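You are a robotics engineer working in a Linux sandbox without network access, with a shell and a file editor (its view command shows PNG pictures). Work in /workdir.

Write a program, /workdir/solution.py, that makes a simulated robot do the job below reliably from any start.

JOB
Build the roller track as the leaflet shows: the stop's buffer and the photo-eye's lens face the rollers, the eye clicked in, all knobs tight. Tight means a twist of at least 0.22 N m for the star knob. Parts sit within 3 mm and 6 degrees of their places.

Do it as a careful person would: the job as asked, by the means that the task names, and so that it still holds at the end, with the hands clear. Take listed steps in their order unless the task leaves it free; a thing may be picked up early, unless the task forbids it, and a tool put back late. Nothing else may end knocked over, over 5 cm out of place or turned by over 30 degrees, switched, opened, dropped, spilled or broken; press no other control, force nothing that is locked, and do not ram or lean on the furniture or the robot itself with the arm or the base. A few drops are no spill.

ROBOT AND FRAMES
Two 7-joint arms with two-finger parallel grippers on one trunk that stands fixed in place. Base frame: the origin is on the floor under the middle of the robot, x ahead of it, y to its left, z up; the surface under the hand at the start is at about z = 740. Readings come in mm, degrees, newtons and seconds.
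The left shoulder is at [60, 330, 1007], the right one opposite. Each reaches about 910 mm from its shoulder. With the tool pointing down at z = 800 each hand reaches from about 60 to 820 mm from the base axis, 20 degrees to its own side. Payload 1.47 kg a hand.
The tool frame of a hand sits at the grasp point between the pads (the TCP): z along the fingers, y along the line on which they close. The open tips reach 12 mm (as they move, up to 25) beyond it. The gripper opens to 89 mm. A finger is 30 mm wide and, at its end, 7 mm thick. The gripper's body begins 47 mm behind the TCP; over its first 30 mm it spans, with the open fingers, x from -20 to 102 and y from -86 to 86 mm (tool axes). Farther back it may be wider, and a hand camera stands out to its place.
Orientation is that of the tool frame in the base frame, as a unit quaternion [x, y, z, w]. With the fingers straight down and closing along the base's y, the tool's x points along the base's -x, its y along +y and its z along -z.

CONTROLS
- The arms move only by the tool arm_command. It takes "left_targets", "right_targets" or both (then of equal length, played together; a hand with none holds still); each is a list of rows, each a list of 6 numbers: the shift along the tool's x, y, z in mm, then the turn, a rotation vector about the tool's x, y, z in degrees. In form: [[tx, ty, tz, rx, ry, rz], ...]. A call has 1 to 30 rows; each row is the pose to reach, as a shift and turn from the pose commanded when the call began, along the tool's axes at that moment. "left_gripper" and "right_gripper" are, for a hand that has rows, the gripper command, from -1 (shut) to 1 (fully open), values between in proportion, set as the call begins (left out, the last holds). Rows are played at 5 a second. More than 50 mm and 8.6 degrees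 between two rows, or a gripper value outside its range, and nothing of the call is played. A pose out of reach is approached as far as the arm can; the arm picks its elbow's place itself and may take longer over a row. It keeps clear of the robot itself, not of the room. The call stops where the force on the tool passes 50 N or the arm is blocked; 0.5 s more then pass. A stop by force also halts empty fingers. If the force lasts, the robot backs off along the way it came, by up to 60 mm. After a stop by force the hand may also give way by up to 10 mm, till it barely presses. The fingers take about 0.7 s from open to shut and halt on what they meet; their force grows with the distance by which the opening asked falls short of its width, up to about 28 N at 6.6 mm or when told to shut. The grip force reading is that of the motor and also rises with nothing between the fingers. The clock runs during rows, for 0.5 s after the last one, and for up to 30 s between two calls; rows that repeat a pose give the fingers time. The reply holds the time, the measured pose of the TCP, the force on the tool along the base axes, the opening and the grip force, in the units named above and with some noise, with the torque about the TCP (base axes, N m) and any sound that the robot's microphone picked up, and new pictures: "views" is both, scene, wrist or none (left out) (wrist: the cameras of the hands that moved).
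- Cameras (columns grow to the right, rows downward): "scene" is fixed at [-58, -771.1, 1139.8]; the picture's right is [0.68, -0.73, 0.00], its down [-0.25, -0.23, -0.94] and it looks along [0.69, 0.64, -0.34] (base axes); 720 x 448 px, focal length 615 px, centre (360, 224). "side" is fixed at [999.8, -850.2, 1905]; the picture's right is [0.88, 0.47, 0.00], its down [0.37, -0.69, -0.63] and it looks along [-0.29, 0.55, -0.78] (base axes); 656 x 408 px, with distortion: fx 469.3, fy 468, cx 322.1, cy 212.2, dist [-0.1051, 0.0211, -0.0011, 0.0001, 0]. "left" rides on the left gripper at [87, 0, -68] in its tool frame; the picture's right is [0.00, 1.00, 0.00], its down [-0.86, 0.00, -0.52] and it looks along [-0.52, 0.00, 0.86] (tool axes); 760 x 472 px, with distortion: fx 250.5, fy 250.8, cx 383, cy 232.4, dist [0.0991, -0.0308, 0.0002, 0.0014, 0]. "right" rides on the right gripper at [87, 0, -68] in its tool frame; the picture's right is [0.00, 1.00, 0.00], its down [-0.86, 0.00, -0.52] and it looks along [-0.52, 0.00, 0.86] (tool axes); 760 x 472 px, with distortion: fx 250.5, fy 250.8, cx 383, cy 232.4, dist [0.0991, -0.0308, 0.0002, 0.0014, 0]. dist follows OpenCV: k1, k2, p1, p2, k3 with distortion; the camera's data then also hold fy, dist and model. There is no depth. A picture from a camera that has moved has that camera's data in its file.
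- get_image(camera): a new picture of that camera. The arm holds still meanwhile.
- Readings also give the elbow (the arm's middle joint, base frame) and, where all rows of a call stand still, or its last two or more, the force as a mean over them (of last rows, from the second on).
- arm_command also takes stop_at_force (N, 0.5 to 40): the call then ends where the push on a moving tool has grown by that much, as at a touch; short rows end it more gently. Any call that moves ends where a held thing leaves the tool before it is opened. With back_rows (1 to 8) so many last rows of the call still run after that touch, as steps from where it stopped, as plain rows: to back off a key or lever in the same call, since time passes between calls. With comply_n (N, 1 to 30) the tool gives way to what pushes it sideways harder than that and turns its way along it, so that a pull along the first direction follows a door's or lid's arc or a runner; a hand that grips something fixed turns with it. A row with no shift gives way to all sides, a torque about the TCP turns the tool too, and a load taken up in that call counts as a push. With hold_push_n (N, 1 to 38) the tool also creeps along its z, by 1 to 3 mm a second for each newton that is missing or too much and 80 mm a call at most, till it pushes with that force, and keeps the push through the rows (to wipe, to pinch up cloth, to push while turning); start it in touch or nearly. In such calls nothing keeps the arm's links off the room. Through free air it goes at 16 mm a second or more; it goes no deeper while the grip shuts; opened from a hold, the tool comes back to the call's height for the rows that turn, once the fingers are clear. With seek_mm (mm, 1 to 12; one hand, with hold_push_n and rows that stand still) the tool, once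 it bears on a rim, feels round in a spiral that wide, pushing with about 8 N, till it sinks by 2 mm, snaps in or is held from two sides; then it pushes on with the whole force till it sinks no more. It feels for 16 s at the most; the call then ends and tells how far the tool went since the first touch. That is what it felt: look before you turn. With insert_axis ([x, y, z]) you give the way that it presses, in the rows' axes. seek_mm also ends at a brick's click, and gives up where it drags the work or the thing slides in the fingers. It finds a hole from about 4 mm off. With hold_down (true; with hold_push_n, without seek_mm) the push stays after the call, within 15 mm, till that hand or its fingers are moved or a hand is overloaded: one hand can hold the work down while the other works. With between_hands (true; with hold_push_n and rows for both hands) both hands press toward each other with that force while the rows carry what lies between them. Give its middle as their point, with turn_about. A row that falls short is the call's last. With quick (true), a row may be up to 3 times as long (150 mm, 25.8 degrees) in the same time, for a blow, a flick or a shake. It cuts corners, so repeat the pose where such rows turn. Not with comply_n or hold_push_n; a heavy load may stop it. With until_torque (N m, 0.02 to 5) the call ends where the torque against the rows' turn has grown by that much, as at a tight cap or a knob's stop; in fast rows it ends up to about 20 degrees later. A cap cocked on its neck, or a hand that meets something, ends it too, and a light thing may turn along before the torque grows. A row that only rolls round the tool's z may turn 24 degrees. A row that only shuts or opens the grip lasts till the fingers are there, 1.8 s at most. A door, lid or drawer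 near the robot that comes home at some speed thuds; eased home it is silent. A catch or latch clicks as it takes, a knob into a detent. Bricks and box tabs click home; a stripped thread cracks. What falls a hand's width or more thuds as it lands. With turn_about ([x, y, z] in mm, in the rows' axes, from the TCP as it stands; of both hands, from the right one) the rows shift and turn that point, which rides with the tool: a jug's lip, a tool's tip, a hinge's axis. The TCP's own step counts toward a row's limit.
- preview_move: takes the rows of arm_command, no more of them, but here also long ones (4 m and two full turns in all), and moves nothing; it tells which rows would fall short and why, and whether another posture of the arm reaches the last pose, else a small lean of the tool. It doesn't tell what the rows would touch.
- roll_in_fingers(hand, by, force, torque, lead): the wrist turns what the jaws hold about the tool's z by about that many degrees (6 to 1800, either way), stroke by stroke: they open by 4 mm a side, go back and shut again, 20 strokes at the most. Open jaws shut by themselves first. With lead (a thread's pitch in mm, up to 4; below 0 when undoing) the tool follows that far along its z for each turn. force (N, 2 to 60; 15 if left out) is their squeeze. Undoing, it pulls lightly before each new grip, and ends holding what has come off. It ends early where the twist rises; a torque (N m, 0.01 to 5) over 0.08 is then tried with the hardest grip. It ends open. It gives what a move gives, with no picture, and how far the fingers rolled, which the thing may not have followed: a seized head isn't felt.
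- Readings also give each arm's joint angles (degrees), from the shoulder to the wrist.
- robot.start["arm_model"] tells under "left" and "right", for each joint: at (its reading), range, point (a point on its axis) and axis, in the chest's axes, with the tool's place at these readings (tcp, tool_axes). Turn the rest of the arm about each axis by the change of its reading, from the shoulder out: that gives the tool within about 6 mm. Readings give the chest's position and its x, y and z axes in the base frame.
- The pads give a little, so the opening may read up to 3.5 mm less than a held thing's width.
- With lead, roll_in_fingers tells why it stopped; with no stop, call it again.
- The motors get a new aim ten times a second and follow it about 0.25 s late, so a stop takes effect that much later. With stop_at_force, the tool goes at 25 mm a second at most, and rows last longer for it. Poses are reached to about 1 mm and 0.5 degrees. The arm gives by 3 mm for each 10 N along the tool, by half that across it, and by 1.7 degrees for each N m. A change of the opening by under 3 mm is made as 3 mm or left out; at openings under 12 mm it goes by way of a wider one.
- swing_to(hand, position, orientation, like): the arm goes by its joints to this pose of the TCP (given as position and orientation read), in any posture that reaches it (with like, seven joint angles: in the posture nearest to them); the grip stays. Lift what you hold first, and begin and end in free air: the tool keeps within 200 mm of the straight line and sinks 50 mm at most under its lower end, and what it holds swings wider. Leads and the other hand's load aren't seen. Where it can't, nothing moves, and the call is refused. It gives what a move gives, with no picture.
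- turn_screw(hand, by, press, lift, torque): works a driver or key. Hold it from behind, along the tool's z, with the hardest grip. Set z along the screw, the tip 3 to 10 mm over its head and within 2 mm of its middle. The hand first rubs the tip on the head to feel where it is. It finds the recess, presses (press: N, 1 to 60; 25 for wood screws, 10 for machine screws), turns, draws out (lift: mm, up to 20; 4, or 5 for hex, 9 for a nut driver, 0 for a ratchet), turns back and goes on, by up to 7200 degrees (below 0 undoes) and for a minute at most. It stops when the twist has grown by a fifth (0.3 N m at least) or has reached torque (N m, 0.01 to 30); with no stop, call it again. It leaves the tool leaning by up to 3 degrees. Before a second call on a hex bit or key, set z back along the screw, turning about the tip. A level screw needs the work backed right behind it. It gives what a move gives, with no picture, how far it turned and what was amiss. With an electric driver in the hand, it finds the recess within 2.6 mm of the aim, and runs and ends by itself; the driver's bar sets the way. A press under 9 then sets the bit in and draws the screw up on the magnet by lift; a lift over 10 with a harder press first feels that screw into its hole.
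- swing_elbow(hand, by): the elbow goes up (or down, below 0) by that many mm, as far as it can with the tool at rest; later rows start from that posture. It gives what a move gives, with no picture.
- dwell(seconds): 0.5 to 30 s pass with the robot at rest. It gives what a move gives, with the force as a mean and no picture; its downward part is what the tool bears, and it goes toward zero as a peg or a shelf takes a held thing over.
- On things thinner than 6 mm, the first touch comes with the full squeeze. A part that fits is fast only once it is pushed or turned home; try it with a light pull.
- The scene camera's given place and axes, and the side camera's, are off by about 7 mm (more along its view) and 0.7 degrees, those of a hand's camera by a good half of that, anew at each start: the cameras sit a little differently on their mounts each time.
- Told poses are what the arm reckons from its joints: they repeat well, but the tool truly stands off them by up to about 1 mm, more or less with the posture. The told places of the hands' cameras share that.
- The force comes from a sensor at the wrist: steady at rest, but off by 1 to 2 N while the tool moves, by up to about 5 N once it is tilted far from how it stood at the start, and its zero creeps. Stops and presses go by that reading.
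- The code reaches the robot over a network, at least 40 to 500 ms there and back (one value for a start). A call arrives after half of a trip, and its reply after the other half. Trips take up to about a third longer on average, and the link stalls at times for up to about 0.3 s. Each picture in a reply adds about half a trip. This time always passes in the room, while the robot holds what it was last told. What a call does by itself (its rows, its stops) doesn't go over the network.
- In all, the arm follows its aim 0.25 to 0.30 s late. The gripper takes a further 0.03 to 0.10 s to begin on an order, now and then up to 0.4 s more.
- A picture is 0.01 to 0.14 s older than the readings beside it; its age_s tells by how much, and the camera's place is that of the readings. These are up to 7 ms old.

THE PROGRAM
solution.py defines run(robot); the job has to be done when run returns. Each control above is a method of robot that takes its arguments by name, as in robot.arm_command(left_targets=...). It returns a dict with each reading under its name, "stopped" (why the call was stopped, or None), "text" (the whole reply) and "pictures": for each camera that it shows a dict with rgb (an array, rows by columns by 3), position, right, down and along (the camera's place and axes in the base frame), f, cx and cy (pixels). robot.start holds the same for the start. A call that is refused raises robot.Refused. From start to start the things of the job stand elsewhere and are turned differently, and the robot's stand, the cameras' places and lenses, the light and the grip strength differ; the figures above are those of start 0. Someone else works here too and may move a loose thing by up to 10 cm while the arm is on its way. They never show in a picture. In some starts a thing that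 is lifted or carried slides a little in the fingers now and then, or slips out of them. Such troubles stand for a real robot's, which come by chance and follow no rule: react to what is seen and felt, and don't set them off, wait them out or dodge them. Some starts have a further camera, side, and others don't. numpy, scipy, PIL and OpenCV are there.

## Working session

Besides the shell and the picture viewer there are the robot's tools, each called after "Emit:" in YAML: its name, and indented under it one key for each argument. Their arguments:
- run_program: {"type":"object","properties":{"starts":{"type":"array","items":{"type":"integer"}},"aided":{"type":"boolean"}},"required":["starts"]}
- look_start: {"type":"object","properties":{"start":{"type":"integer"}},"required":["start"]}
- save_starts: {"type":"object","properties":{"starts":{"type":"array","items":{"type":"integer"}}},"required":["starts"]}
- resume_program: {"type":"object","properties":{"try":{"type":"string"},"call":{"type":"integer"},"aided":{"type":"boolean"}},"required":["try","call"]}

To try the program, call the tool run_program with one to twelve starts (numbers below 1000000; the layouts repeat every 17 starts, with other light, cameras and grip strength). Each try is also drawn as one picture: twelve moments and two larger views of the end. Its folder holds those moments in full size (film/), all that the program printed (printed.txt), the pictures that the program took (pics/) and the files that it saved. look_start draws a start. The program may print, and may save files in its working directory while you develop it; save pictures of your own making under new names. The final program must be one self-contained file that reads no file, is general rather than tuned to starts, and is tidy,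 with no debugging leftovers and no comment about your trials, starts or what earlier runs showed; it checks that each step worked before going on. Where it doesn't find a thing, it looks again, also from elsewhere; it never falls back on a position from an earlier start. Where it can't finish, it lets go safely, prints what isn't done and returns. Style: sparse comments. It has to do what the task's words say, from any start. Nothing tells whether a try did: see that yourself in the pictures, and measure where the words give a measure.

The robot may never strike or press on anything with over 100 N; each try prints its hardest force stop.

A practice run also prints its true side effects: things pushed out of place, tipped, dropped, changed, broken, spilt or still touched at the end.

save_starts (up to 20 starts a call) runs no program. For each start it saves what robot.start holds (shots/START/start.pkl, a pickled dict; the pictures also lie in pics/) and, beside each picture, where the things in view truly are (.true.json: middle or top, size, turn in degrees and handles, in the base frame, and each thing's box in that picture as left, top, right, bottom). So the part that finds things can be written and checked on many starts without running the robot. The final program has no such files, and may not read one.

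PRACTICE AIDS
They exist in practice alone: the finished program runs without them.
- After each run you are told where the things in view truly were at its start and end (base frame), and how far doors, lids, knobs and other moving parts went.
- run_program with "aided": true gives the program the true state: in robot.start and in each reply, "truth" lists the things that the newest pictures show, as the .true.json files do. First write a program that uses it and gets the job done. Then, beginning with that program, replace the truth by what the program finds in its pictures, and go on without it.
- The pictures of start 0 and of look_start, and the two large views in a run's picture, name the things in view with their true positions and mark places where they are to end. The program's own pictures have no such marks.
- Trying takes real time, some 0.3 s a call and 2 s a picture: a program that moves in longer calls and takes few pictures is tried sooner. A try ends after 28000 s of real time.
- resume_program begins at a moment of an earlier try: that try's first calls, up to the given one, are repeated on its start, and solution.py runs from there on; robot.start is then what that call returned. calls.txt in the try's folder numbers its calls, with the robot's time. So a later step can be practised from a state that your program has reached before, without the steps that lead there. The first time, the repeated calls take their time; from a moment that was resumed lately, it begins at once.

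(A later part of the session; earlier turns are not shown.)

View /workdir/v/m0.png

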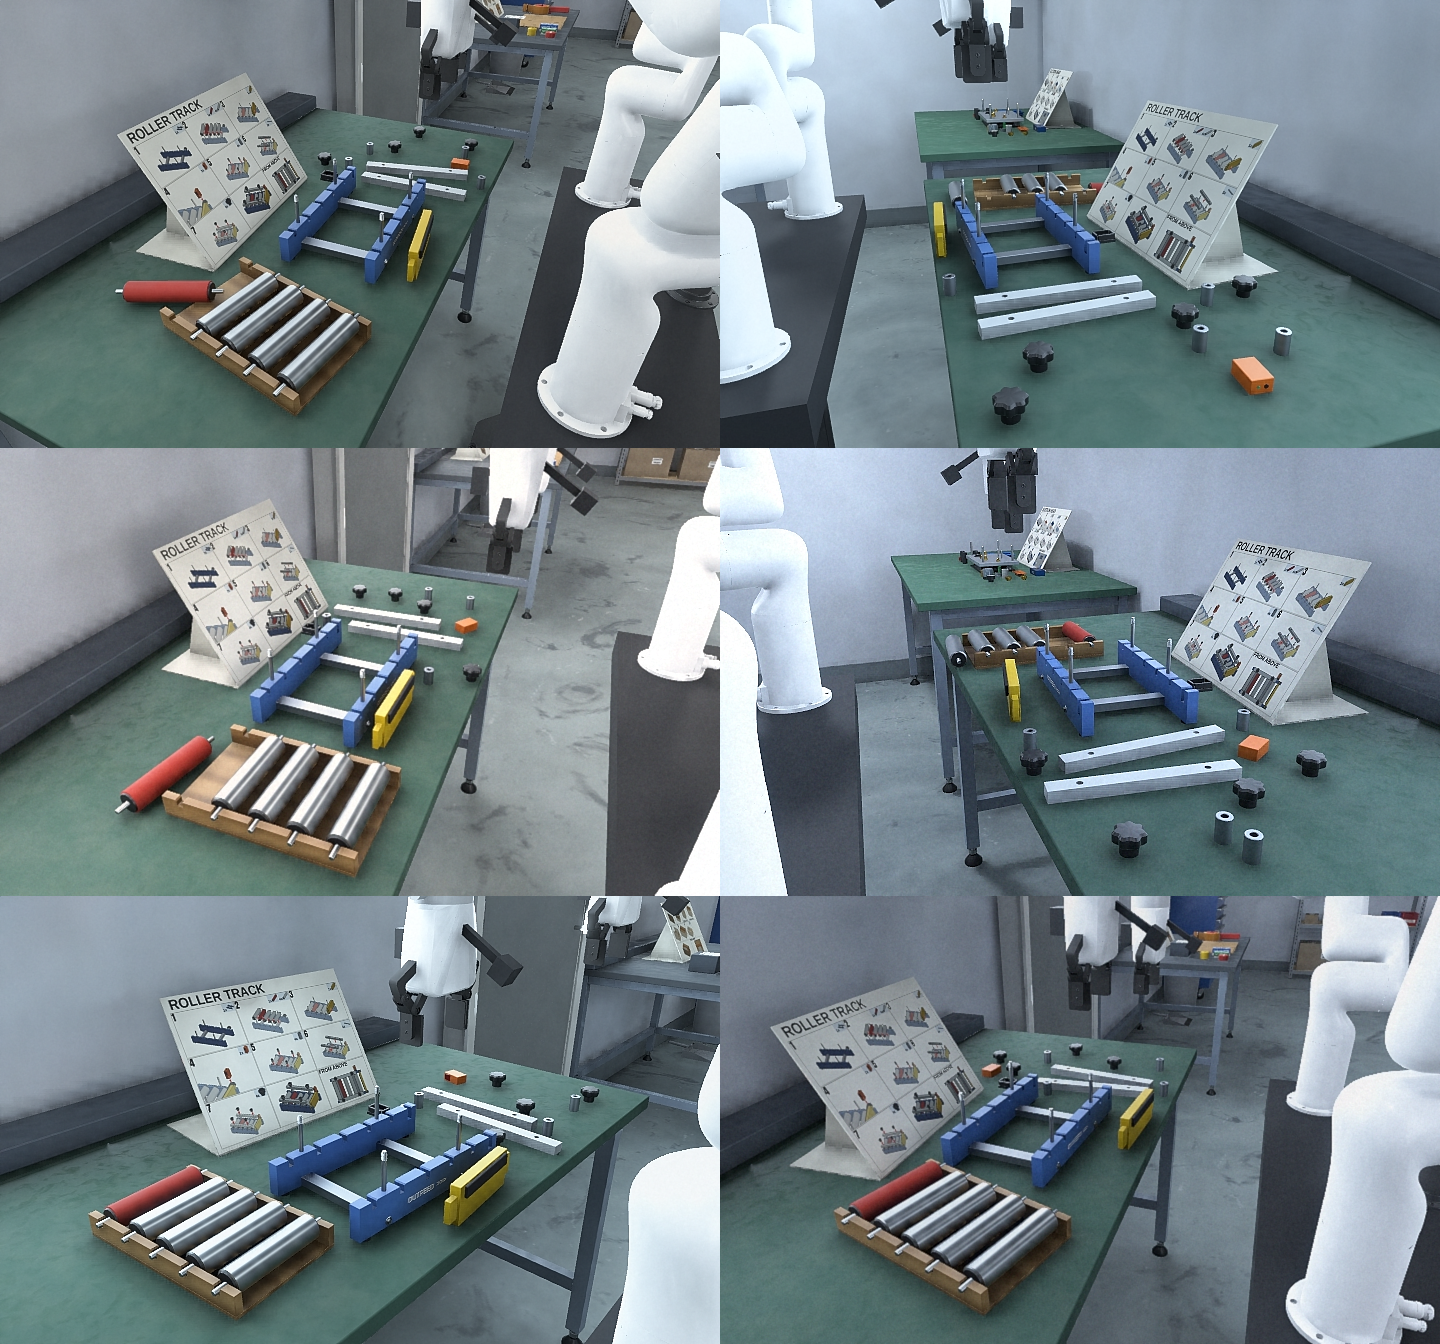

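View /workdir/v/m1.png

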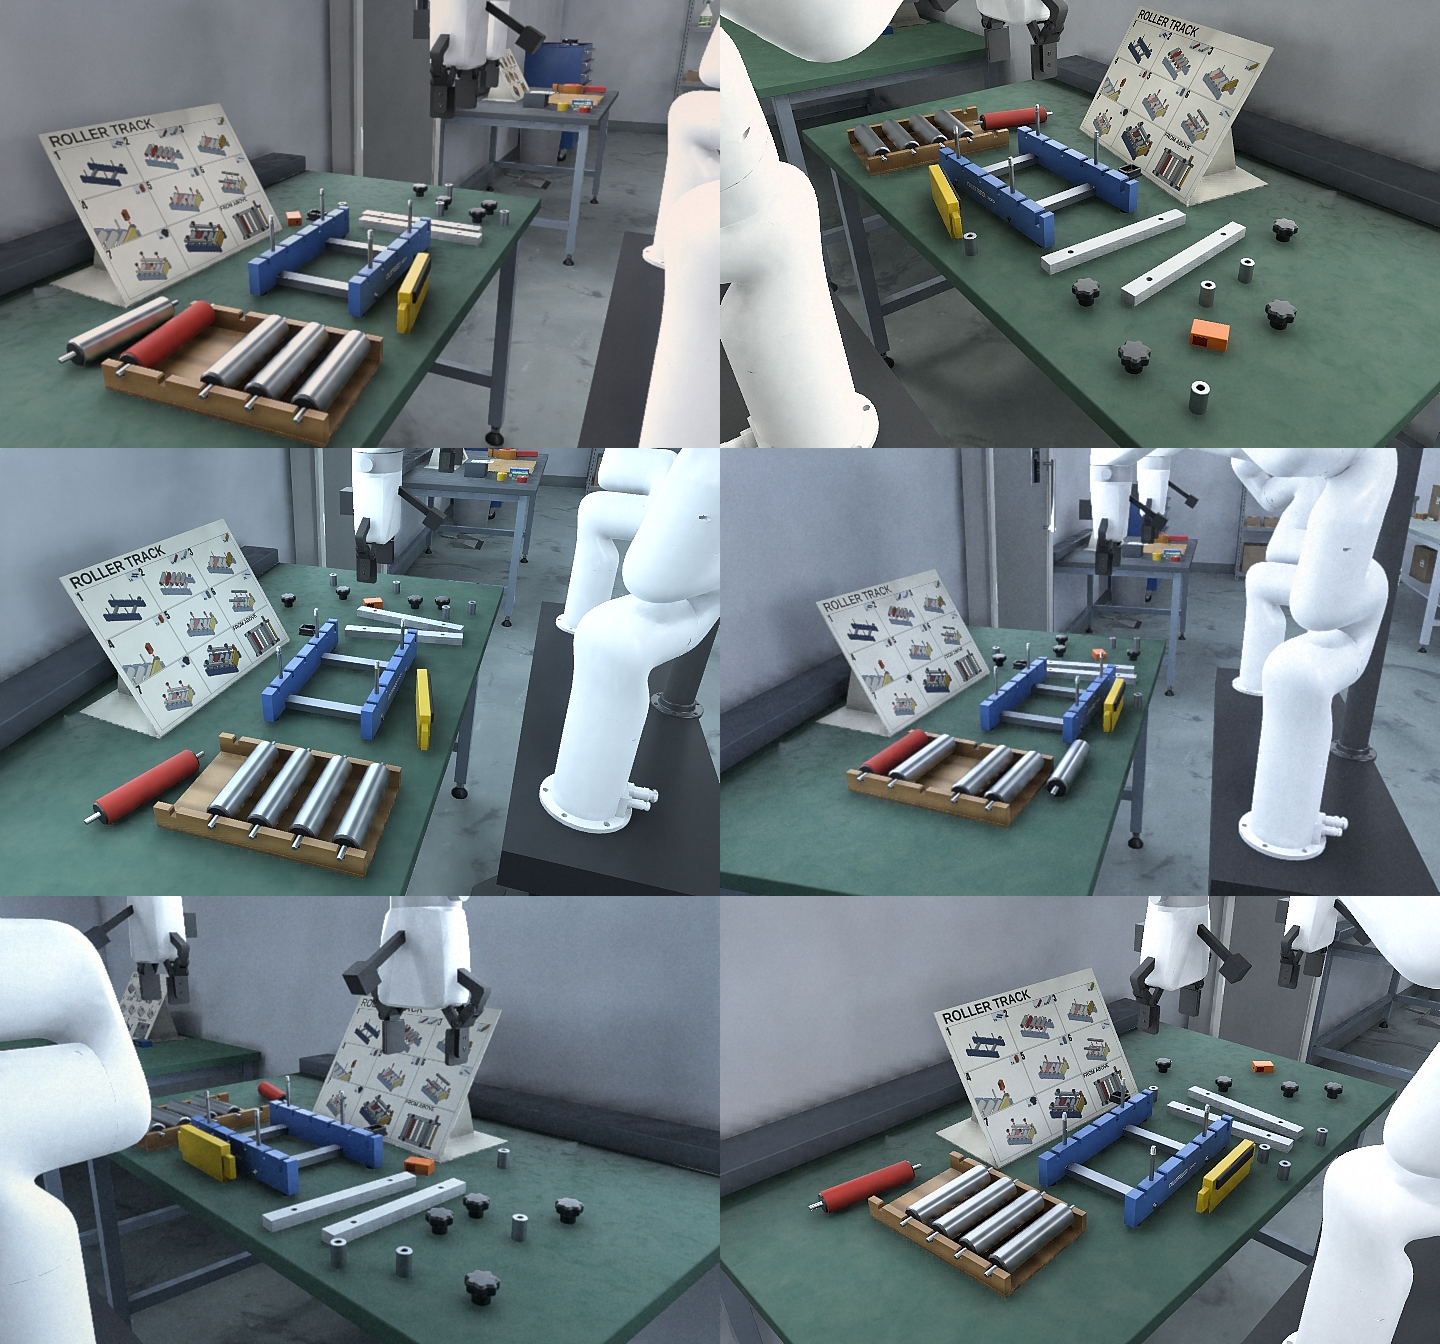

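View /workdir/v/m2.png

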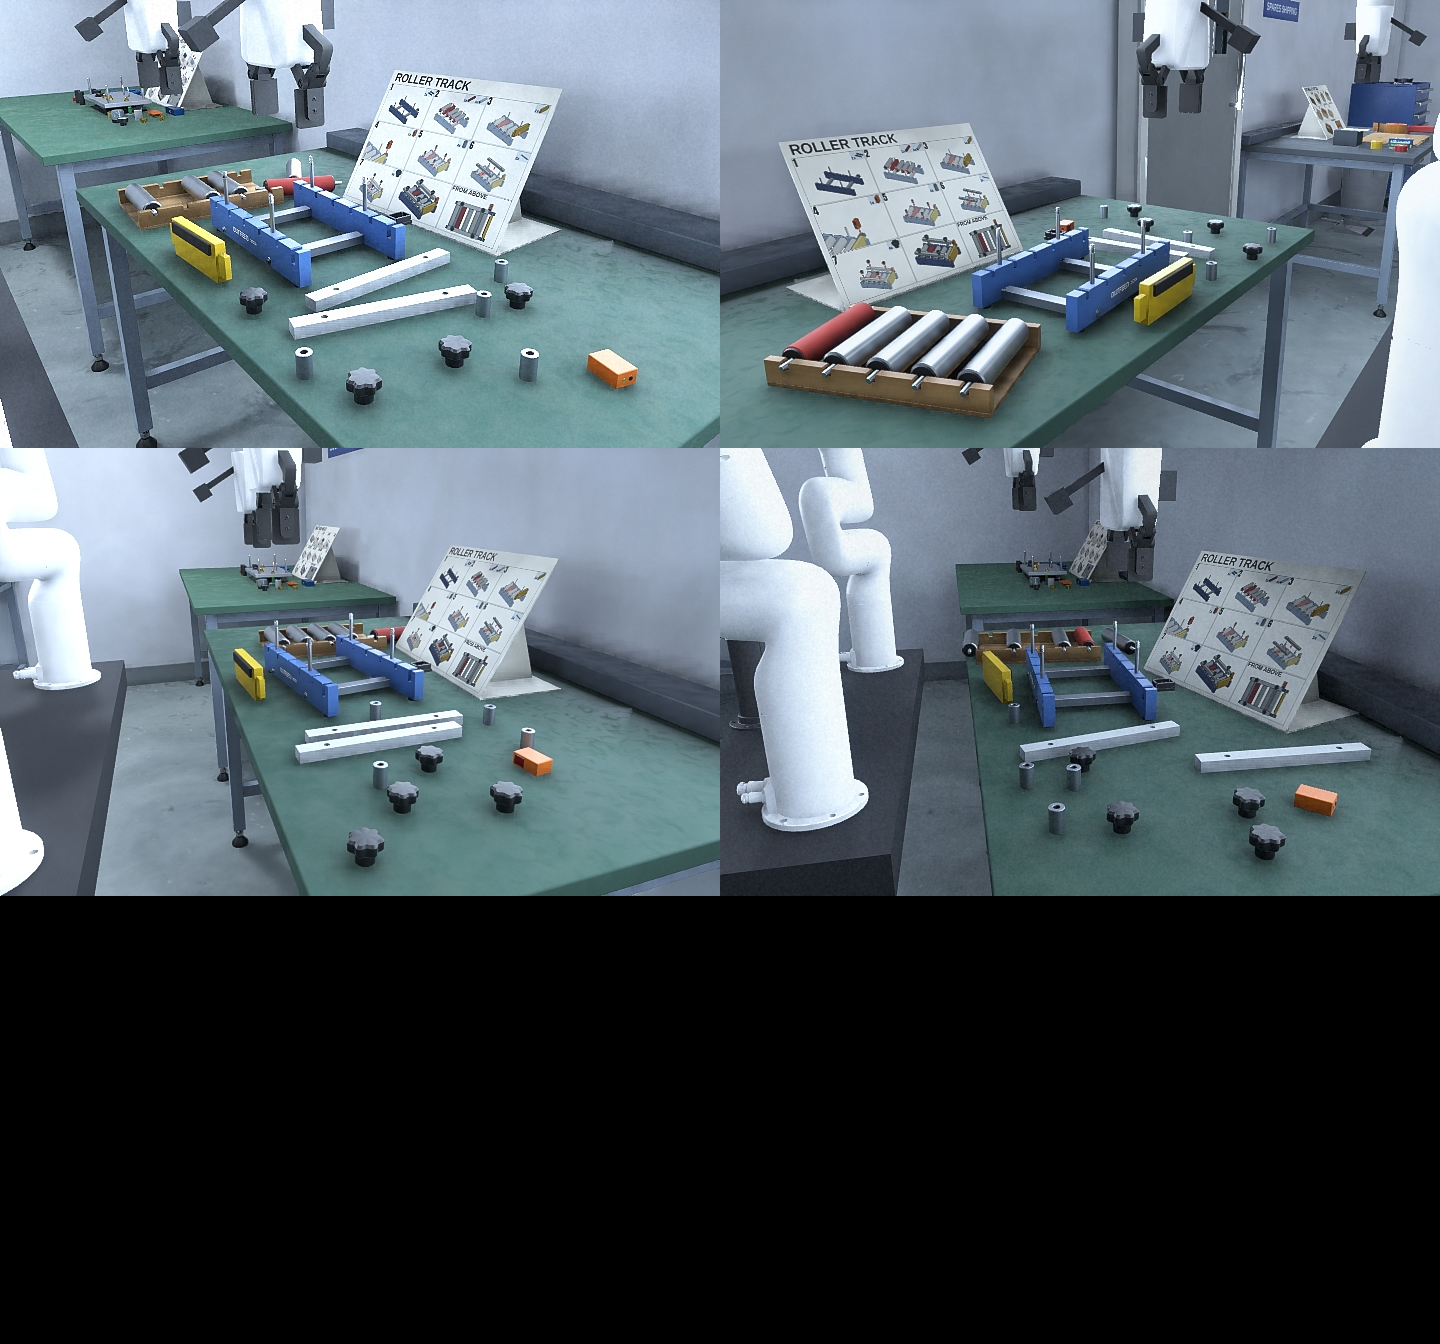

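```bash
cd /workdir; python3 - <<'E'
import json,glob,pickle
for i in range(17):
    th={}
    for f in glob.glob(f'/workdir/shots/{i}/pics/*.true.json'):
        for t in json.load(open(f))['things']:
            th[(t['name'],tuple(t['centre']))]=t
    out=[]
    for k in sorted(th):
        t=th[k]
        if t['name'] in('spacer','star knob'): 
            if t['tilt']: out.append('TILT'+str(t))
            continue
        out.append(f"{t['name'][:6]}{[int(x) for x in t['centre']]}{int(t['yaw'])}/{t['tilt']}".replace(' ',''))
    print(i,' '.join(out), {tuple(t['size']) for t in th.values() if t['name']=='track frame'})
E
```

```text
0 endst[340,-146,773]178/0 guide[570,-495,749]-3/0 guide[617,-232,749]180/0 photo-[689,-164,750]-47/90 rubber[799,453,759]-150/0 steel[480,372,770]8/0 steel[539,380,770]8/0 steel[599,388,770]8/0 steel[658,396,770]8/0 track[562,77,802]-91/0 {(340.0, 247.0, 125.0)}
1 endst[385,101,773]9/0 guide[500,-164,749]3/0 guide[519,-251,749]13/0 photo-[422,-336,750]7/90 rubber[748,419,762]-68/3 steel[432,434,770]-11/0 steel[491,423,770]-11/0 steel[550,411,770]-11/0 steel[609,400,770]-11/0 track[564,64,802]-87/0 {(340.0, 247.0, 125.0)}
2 endst[341,22,773]178/0 guide[502,-356,749]4/0 guide[506,-288,749]1/0 photo-[665,-571,750]83/90 rubber[808,249,762]-93/2 steel[397,322,759]179/77 steel[532,316,770]-4/0 steel[591,312,770]-4/0 steel[651,309,770]-4/0 track[509,-55,802]-87/0 {(340.0, 247.0, 125.0)}
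3 endst[536,77,773]0/0 guide[624,-239,749]1/0 guide[696,-316,749]2/0 photo-[501,-339,750]66/90 rubber[814,358,759]172/0 steel[505,325,770]0/0 steel[565,325,770]0/0 steel[625,325,770]0/0 steel[685,325,770]0/0 track[694,10,802]-91/0 {(340.0, 247.0, 125.0)}
4 endst[431,164,773]-11/0 guide[524,-190,749]-7/0 guide[570,-99,749]3/0 photo-[719,-160,750]-132/90 rubber[683,489,770]-1/0 steel[386,507,759]175/0 steel[443,494,770]-1/0 steel[503,493,770]-1/0 steel[563,492,770]-1/0 track[634,137,802]-95/0 {(340.0, 247.0, 125.0)}
5 endst[413,47,773]5/0 guide[533,-202,749]177/0 guide[615,-264,749]0/0 photo-[751,-388,750]-74/90 rubber[763,400,770]6/0 steel[524,376,770]6/0 steel[584,382,770]6/0 steel[644,388,770]6/0 steel[703,394,770]6/0 track[592,84,802]-92/0 {(340.0, 247.0, 125.0)}
6 endst[409,-71,773]-4/0 guide[566,-246,749]5/0 guide[567,-321,749]-6/0 photo-[847,-272,750]-74/90 rubber[706,306,770]-15/0 steel[475,370,770]-15/0 steel[533,354,770]-15/0 steel[591,338,770]-15/0 steel[648,322,770]-15/0 track[621,12,802]-94/0 {(340.0, 247.0, 125.0)}
7 endst[434,74,773]11/0 guide[557,-257,749]0/0 guide[570,-299,749]0/0 photo-[835,-204,750]-68/90 rubber[681,347,770]5/0 steel[442,327,770]5/0 steel[502,332,770]5/0 steel[561,337,770]5/0 steel[772,344,759]-5/0 track[625,-21,802]-88/0 {(340.0, 247.0, 125.0)}
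8 endst[396,15,773]165/0 guide[565,-236,749]-4/0 guide[609,-348,749]-175/0 photo-[502,-483,750]7/90 rubber[720,304,762]-100/3 steel[394,343,770]-7/0 steel[454,336,770]-7/0 steel[513,328,770]-7/0 steel[573,321,770]-7/0 track[582,-11,802]-89/0 {(340.0, 247.0, 125.0)}
9 endst[330,198,773]15/0 guide[453,-127,749]8/0 guide[462,-210,749]-9/0 photo-[576,-285,750]-8/90 rubber[668,516,759]160/0 steel[351,472,770]1/0 steel[411,473,770]1/0 steel[471,473,770]1/0 steel[531,474,770]1/0 track[524,120,802]-89/0 {(340.0, 247.0, 125.0)}
10 endst[379,-50,773]0/0 guide[499,-284,749]1/0 guide[513,-346,749]3/0 photo-[492,-465,750]-66/90 rubber[727,280,770]-8/0 steel[417,227,759]-3/0 steel[489,314,770]-8/0 steel[548,306,770]-8/0 steel[667,288,770]-8/0 track[547,-73,802]-95/0 {(340.0, 247.0, 125.0)}
11 endst[453,120,773]179/0 guide[534,-166,749]176/0 guide[570,-249,749]0/0 photo-[720,-146,750]86/90 rubber[807,440,759]165/97 steel[436,377,770]4/0 steel[496,381,770]4/0 steel[556,385,770]4/0 steel[615,389,770]4/0 track[609,78,802]-91/0 {(340.0, 247.0, 125.0)}
12 endst[350,83,773]5/0 guide[466,-109,749]5/0 guide[474,-187,749]-3/0 photo-[555,-429,750]-12/90 rubber[795,512,759]173/86 steel[479,425,770]5/0 steel[539,431,770]5/0 steel[599,437,770]5/0 steel[658,442,770]5/0 track[538,120,802]-85/0 {(340.0, 247.0, 125.0)}
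13 endst[427,142,773]3/0 guide[570,-174,749]-15/0 guide[631,-86,749]3/0 photo-[686,-440,750]46/90 rubber[761,381,762]76/3 steel[441,463,770]-4/0 steel[561,455,770]-4/0 steel[621,451,770]-4/0 steel[809,488,759]150/112 track[640,131,802]-91/0 {(340.0, 247.0, 125.0)}
14 endst[469,96,773]2/0 guide[660,-198,749]-2/0 guide[689,-123,749]5/0 photo-[905,-188,750]147/90 rubber[761,516,770]22/0 steel[538,425,770]22/0 steel[594,448,770]22/0 steel[650,471,770]22/0 steel[705,493,770]22/0 track[664,112,802]-85/0 {(340.0, 247.0, 125.0)}
15 endst[412,150,773]6/0 guide[564,-196,749]1/0 guide[592,-150,749]-1/0 photo-[738,-334,750]-102/90 rubber[860,420,762]-74/3 steel[531,435,770]0/0 steel[591,435,770]0/0 steel[651,436,770]0/0 steel[711,436,770]0/0 track[615,120,802]-82/0 {(340.0, 247.0, 125.0)}
16 endst[327,81,773]-170/0 guide[470,-227,749]10/0 guide[719,-345,749]177/0 photo-[689,-470,750]143/90 rubber[570,350,770]-6/0 steel[285,433,759]-4/0 steel[390,367,770]-6/0 steel[510,355,770]-6/0 steel[667,369,759]8/0 track[517,21,802]-92/0 {(340.0, 247.0, 125.0)}
```

```bash
mkdir -p /workdir/dev && cd /workdir/dev && cat > xlib.py <<'E'
import numpy as np, cv2, pickle, time
from scipy.spatial.transform import Rotation as Rot
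DOWN=np.diag([-1.,1.,-1.])
def rot(axis,deg):
    a=np.asarray(axis,float); return Rot.from_rotvec(a/np.linalg.norm(a)*np.radians(deg)).as_matrix()
def rz(d): return rot([0,0,1],d)
def ry(d): return rot([0,1,0],d)
def rx(d): return rot([1,0,0],d)
class X:
    def __init__(s,robot):
        s.r=robot; s.last=robot.start; s.shots=[]
    def pose(s,h):
        return np.array(s.last[h+'_position'],float),Rot.from_quat(s.last[h+'_orientation']).as_matrix()
    def go(s,h,p,R,grip=None,step=45,ang=8,hold=1,**kw):
        p0,R0=s.pose(h)
        d=R0.T@(np.asarray(p,float)-p0); w=np.degrees(Rot.from_matrix(R0.T@R).as_rotvec())
        n=int(max(1,np.ceil(np.linalg.norm(d)/step),np.ceil(np.linalg.norm(w)/ang)))
        rows=[list(np.r_[d,w]*min(i+1,n)/n) for i in range(n+hold)]
        a={h+'_targets':rows[:30]}
        if grip is not None: a[h+'_gripper']=grip
        s.last=s.r.arm_command(**a,**kw)
        p1,R1=s.pose(h)
        print('go',h,np.round(p,1),'->',p1,'aerr %.2f'%np.degrees(Rot.from_matrix(R1.T@R).magnitude()),s.last['stopped'],'F',s.last[h+'_force'],'w',s.last[h+'_gripper_width'],'t',s.last['time'])
        if len(rows)>30: return s.go(h,p,R,grip,step,ang,hold,**kw)
        return s.last
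    def shot(s,cam):
        t=time.time()
        r=s.r.get_image(camera=cam)
        s.shots.append(dict(r['pictures'][cam],cam=cam,truth=r.get('truth'),state={k:v for k,v in r.items() if k!='pictures'}))
        pickle.dump(s.shots,open('shots.pkl','wb'))
        print('shot',len(s.shots)-1,cam,time.time()-t)
        return r['pictures'][cam]
E
cat > e1.py <<'E'
def run(robot):
    x=X(robot)
    print([m for m in dir(robot) if not m.startswith('_')])
    print(robot.start.get('truth'))
    x.go('left',[400,350,1050],DOWN)
    x.go('right',[680,-20,1000],ry(-35)@DOWN); print(x.last['text']); x.shot('right')
    x.go('right',[760,-20,960],ry(-35)@DOWN); x.shot('right')
    x.go('right',[740,-60,880],ry(-35)@DOWN); x.shot('right')
    x.go('right',[700,-40,960],ry(-20)@DOWN)
    x.go('right',[560,-20,960],DOWN); x.shot('right')
    x.go('right',[650,-60,890],DOWN); x.shot('right')
    x.go('right',[560,-30,900],ry(20)@DOWN); x.shot('right')
    x.go('right',[560,60,930],ry(25)@DOWN); x.shot('right')
    x.go('right',[560,-100,900],rz(80)@DOWN); x.shot('right')
    x.go('right',[670,-170,830],rz(0)@DOWN); x.shot('right')
    x.go('right',[680,-170,810],rz(45)@DOWN); x.shot('right')
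    x.go('right',[680,-170,810],rz(-45)@DOWN); x.shot('right')
    x.go('right',[580,-330,850],rz(0)@DOWN); x.shot('right')
    x.go('right',[400,-150,880],rz(90)@DOWN); x.shot('right')
    x.go('left',[560,380,900],DOWN); x.shot('left')
    x.go('left',[560,200,920],rz(-90)@DOWN); x.shot('left')
E
cat xlib.py e1.py > ../solution.py
```

```text
(no output)
```

Emit:
run_program:
  starts: [0]
  aided: true

```text
start 0: the program ran to its end; ended at 42 s after 32 calls; force stops 0; side effects: none; picture: runs/002_start0/film.png
truly, at the start (base frame, mm): track frame middle [562.0, 77.0, 802.0], turned -91.0 degrees; steel roller middle [599.0, 388.0, 770.0], turned 8.0 degrees; rubber roller middle [799.0, 453.0, 759.0], turned -150.0 degrees; steel roller middle [480.0, 372.0, 770.0], turned 8.0 degrees; steel roller middle [658.0, 396.0, 770.0], turned 8.0 degrees; steel roller middle [539.0, 380.0, 770.0], turned 8.0 degrees; end stop middle [340.0, -146.0, 773.0], turned 178.0 degrees; guide rail middle [570.0, -495.0, 749.0], turned -3.0 degrees; spacer middle [508.0, -150.0, 756.0], turned -97.0 degrees; spacer middle [396.0, -112.0, 756.0], turned -71.0 degrees; guide rail middle [617.0, -232.0, 749.0], turned 180.0 degrees; spacer middle [589.0, -436.0, 756.0], turned 98.0 degrees; spacer middle [655.0, -326.0, 756.0], turned 77.0 degrees; photo-eye middle [689.0, -164.0, 750.0], turned -47.0 degrees; star knob middle [561.0, -134.0, 755.0], turned 72.0 degrees; star knob middle [597.0, -304.0, 755.0], turned 97.0 degrees
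truly, at the end (base frame, mm): track frame middle [562.0, 77.0, 802.0], turned -91.0 degrees; steel roller middle [599.0, 388.0, 770.0], turned 8.0 degrees; rubber roller middle [799.0, 453.0, 759.0], turned -150.0 degrees; steel roller middle [480.0, 372.0, 770.0], turned 8.0 degrees; steel roller middle [658.0, 396.0, 770.0], turned 8.0 degrees; steel roller middle [539.0, 380.0, 770.0], turned 8.0 degrees; end stop middle [340.0, -146.0, 773.0], turned 178.0 degrees; guide rail middle [570.0, -495.0, 749.0], turned -3.0 degrees; spacer middle [508.0, -150.0, 756.0], turned -97.0 degrees; spacer middle [396.0, -112.0, 756.0], turned -71.0 degrees; guide rail middle [617.0, -232.0, 749.0], turned 180.0 degrees; spacer middle [589.0, -436.0, 756.0], turned 98.0 degrees; spacer middle [655.0, -326.0, 756.0], turned 77.0 degrees; photo-eye middle [689.0, -164.0, 750.0], turned -47.0 degrees; star knob middle [561.0, -134.0, 755.0], turned 72.0 degrees; star knob middle [597.0, -304.0, 755.0], turned 97.0 degrees
joint angles: [29.6, -30.7, -25.7, 128.6, -13.0, 79.8, -170.4]
left_elbow: [-23.1, 403.8, 1283.2]
right_position: [679.5, -19.7, 1000.4]
right_orientation: [0.0, 0.954, 0.001, 0.3]
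right_force: [0.0, 0.2, 0.3]
right_wrist_torque: [-0.02, 0.02, 0.0]
right_gripper_width: 88.7
right_grip_force: 0.1
right_joint angles: [72.6, 33.5, -52.6, 93.9, 15.1, 33.5, -157.9]
right_elbow: [156.0, -163.0, 1234.2]
right joints allow a turn about the tool's z of: [360.0, -40.0]
chest position: [-0.1, 0.0, 1007.0]
chest axes: [[1.0, 0.0001, 0.0], [-0.0001, 1.0, 0.0], [0.0, 0.0, 1.0]]
shot 0 right 1.6407649517059326
go right [760 -20 960] -> [760.6 -21.  959.8] aerr 0.31 None F [-0.2, 0.2, -0.2] w 88.7 t 6.5
shot 1 right 1.6188991069793701
go right [740 -60 880] -> [739.7 -59.7 879.9] aerr 0.26 None F [-0.3, 0.3, 0.0] w 88.7 t 8.4
shot 2 right 1.2702064514160156
go right [700 -40 960] -> [700.2 -39.8 961.3] aerr 0.36 None F [-0.1, 0.3, 0.1] w 88.7 t 10.4
go right [560 -20 960] -> [560.2 -19.8 960. ] aerr 0.38 None F [0.0, 0.2, 0.1] w 88.7 t 12.2
shot 3 right 1.8721706867218018
go right [650 -60 890] -> [649.1 -60.8 888.9] aerr 0.50 None F [-0.2, 0.0, 0.2] w 88.7 t 14.3
shot 4 right 1.4273924827575684
go right [560 -30 900] -> [560.8 -30.3 900.1] aerr 0.22 None F [-0.4, -0.1, 0.1] w 88.7 t 16.3
shot 5 right 1.5084874629974365
go right [560  60 930] -> [559.5  32.2 920.9] aerr 1.59 None F [-0.4, 0.2, 0.2] w 88.7 t 18.3
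shot 6 right 1.8590893745422363
go right [ 560 -100  900] -> [560.3 -72.1 904.6] aerr 18.05 None F [-0.4, -0.2, -0.1] w 88.7 t 21.5
shot 7 right 1.5845346450805664
go right [ 670 -170  830] -> [ 669.5 -169.9  828.8] aerr 0.47 None F [-0.3, 0.2, 0.1] w 88.7 t 24.4
shot 8 right 1.7977449893951416
go right [ 680 -170  810] -> [ 679.1 -170.3  811. ] aerr 1.77 None F [-0.2, 0.1, 0.0] w 88.7 t 27.0
shot 9 right 1.2877399921417236
go right [ 680 -170  810] -> [ 679.9 -169.5  810.3] aerr 0.38 None F [-0.1, -0.1, 0.0] w 88.7 t 30.8
shot 10 right 1.9665048122406006
go right [ 580 -330  850] -> [ 579.4 -330.7  849.7] aerr 0.26 None F [-0.2, 0.1, -0.1] w 88.7 t 33.4
shot 11 right 1.290393352508545
go right [ 400 -150  880] -> [ 435.7 -185.3  874.8] aerr 17.83 None F [-0.1, 0.2, -0.2] w 88.7 t 36.6
shot 12 right 1.794560194015503
go left [560 380 900] -> [560.8 380.6 900.7] aerr 0.00 None F [0.5, -0.5, 0.3] w 88.7 t 39.0
shot 13 left 1.469425916671753
go left [560 200 920] -> [559.8 283.  909.9] aerr 41.33 None F [-0.8, 0.3, -0.2] w 88.7 t 41.7
shot 14 left 2.2206602096557617
```

```bash
cd /workdir; ls runs/002_start0 runs/002_start0/pics | head -70; head -c 2500 runs/002_start0/printed.txt | cut -c1-600; cat runs/002_start0/calls.txt | cut -c1-200 | head -20
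python3 - <<'E'
import pickle,cv2,numpy as np
s=pickle.load(open('/workdir/runs/002_start0/shots.pkl','rb'))
for i in (1,2):
    im=s[i]['rgb'][::-1,::-1,::-1]
    cv2.imwrite(f'/workdir/v/l{i}.png',cv2.resize(im,None,fx=2,fy=2,interpolation=cv2.INTER_CUBIC))
E
```

```text
runs/002_start0:
calls.txt
film
film.png
pics
printed.txt
shots.pkl
solution.py

runs/002_start0/pics:
000_left.json
000_left.png
000_right.json
000_right.png
000_scene.json
000_scene.png
000_side.json
000_side.png
003_right.json
003_right.png
006_right.json
006_right.png
008_right.json
008_right.png
012_right.json
012_right.png
014_right.json
014_right.png
016_right.json
016_right.png
019_right.json
019_right.png
021_right.json
021_right.png
024_right.json
024_right.png
026_right.json
026_right.png
029_right.json
029_right.png
031_right.json
031_right.png
034_right.json
034_right.png
036_left.json
036_left.png
039_left.json
039_left.png
['Refused', 'start']
[{'name': 'track frame', 'centre': [562.0, 77.0, 802.0], 'size': [340.0, 247.0, 125.0], 'yaw': -91.0, 'tilt': 0, 'foot_top_z': [740.0, 865.0]}, {'name': 'steel roller', 'centre': [599.0, 388.0, 770.0], 'size': [37.0, 198.0, 37.0], 'yaw': 8.0, 'tilt': 0, 'foot_top_z': [751.0, 789.0]}, {'name': 'rubber roller', 'centre': [799.0, 453.0, 759.0], 'size': [37.0, 198.0, 37.0], 'yaw': -150.0, 'tilt': 0, 'foot_top_z': [740.0, 777.0]}, {'name': 'steel roller', 'centre': [480.0, 372.0, 770.0], 'size': [37.0, 198.0, 37.0], 'yaw': 8.0, 'tilt': 0, 'foot_top_z': [751.0, 789.0]}, {'name': 'steel roller', 'cen
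go left [ 400  350 1050] -> [ 400.1  350.  1049.7] aerr 0.16 None F [0.2, -0.3, -0.2] w 88.7 t 1.9
go right [ 680  -20 1000] -> [ 679.5  -19.7 1000.4] aerr 0.14 None F [0.0, 0.2, 0.3] w 88.7 t 4.5
time: 4.5
left_position: [399.9, 350.0, 1
1 1.9 s arm_command
2 4.5 s arm_command
3 4.7 s get_image
4 6.5 s arm_command
5 6.7 s get_image
6 8.4 s arm_command
7 8.7 s get_image
8 10.4 s arm_command
9 12.2 s arm_command
10 12.4 s get_image
11 14.3 s arm_command
12 14.6 s get_image
13 16.3 s arm_command
14 16.5 s get_image
15 18.3 s arm_command
16 18.6 s get_image
17 21.5 s arm_command
18 21.7 s get_image
19 24.4 s arm_command
20 24.7 s get_image
```

View /workdir/v/l1.png

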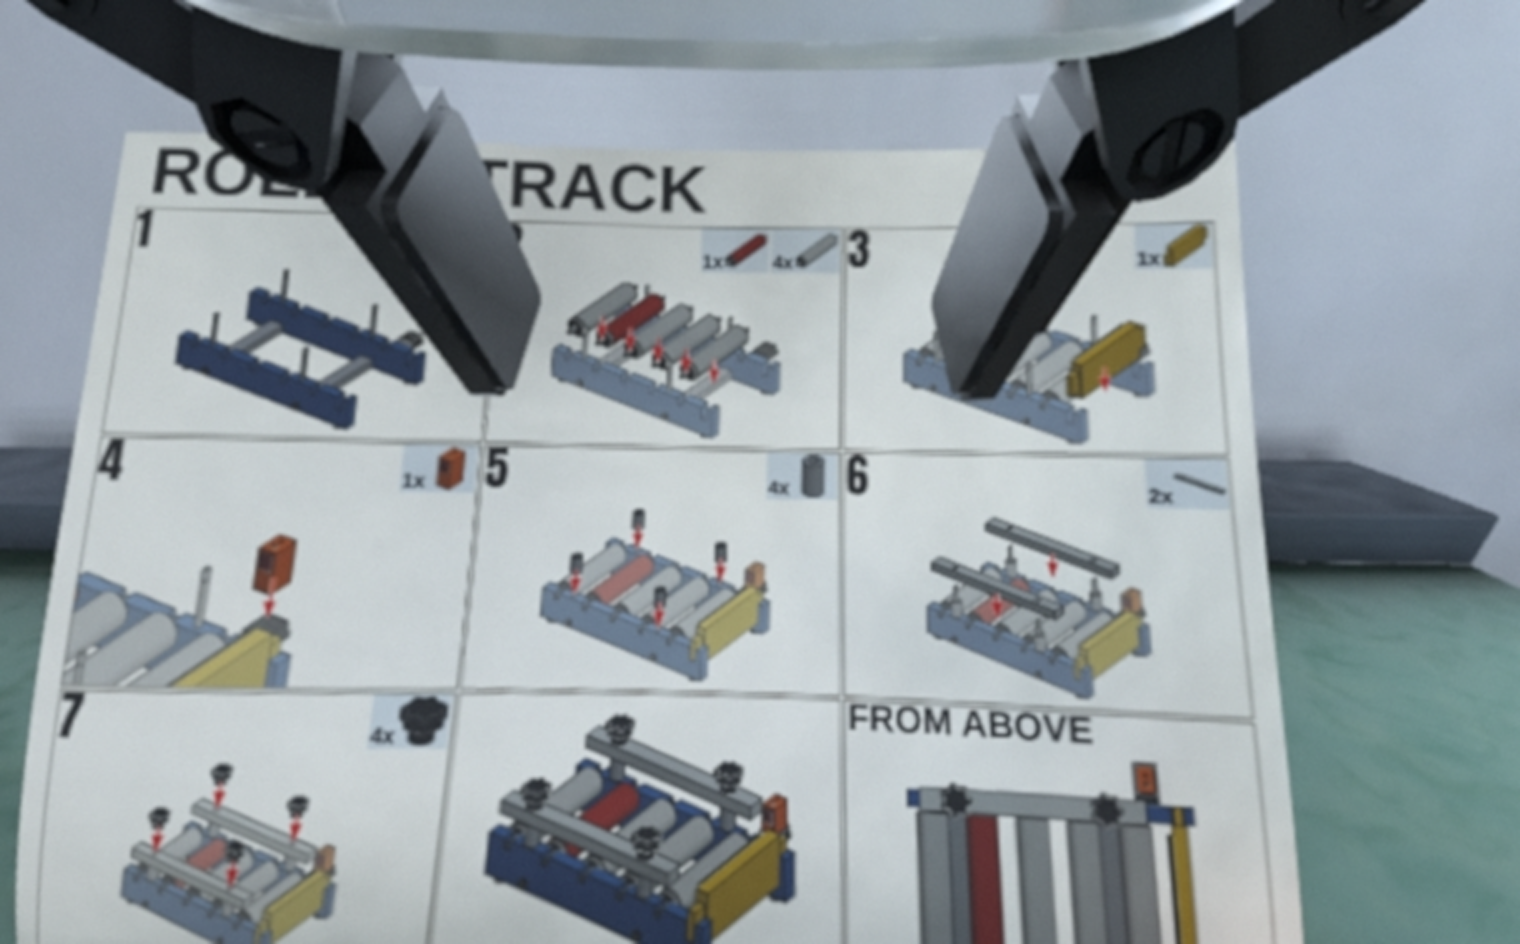

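View /workdir/v/l2.png

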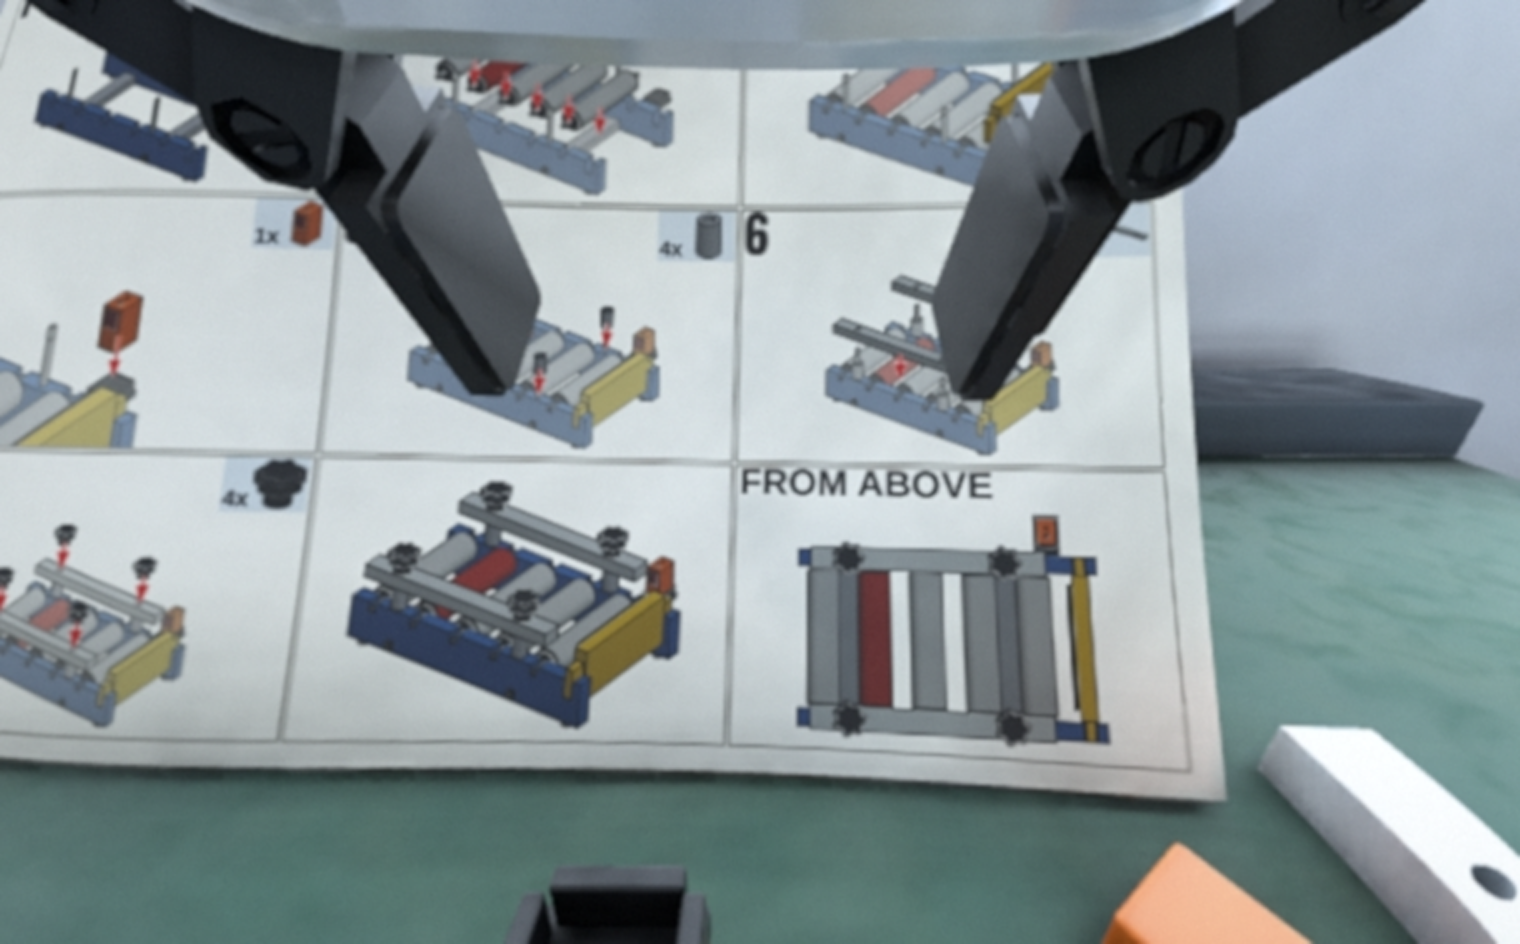

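```bash
cd /workdir; cat > dev/mont.py <<'E'
import pickle,cv2,numpy as np,sys
s=pickle.load(open(sys.argv[1],'rb'))
idx=[int(a) for a in sys.argv[2].split(',')]
ims=[]
for i in idx:
    im=np.ascontiguousarray(s[i]['rgb'][::-1,::-1,::-1]); cv2.putText(im,str(i),(5,25),0,.8,(0,0,255),2); ims.append(im)
if len(ims)==1: out=cv2.resize(ims[0],None,fx=2,fy=2,interpolation=cv2.INTER_CUBIC)
else:
    if len(ims)%2: ims.append(np.zeros_like(ims[0]))
    out=np.vstack([np.hstack(ims[j:j+2]) for j in range(0,len(ims),2)])
cv2.imwrite(sys.argv[3],out)
E
python3 dev/mont.py runs/002_start0/shots.pkl 3,4,5,6,7,8 v/a.png; python3 dev/mont.py runs/002_start0/shots.pkl 9,10,11,12,13,14 v/b.png
```

```text
(no output)
```

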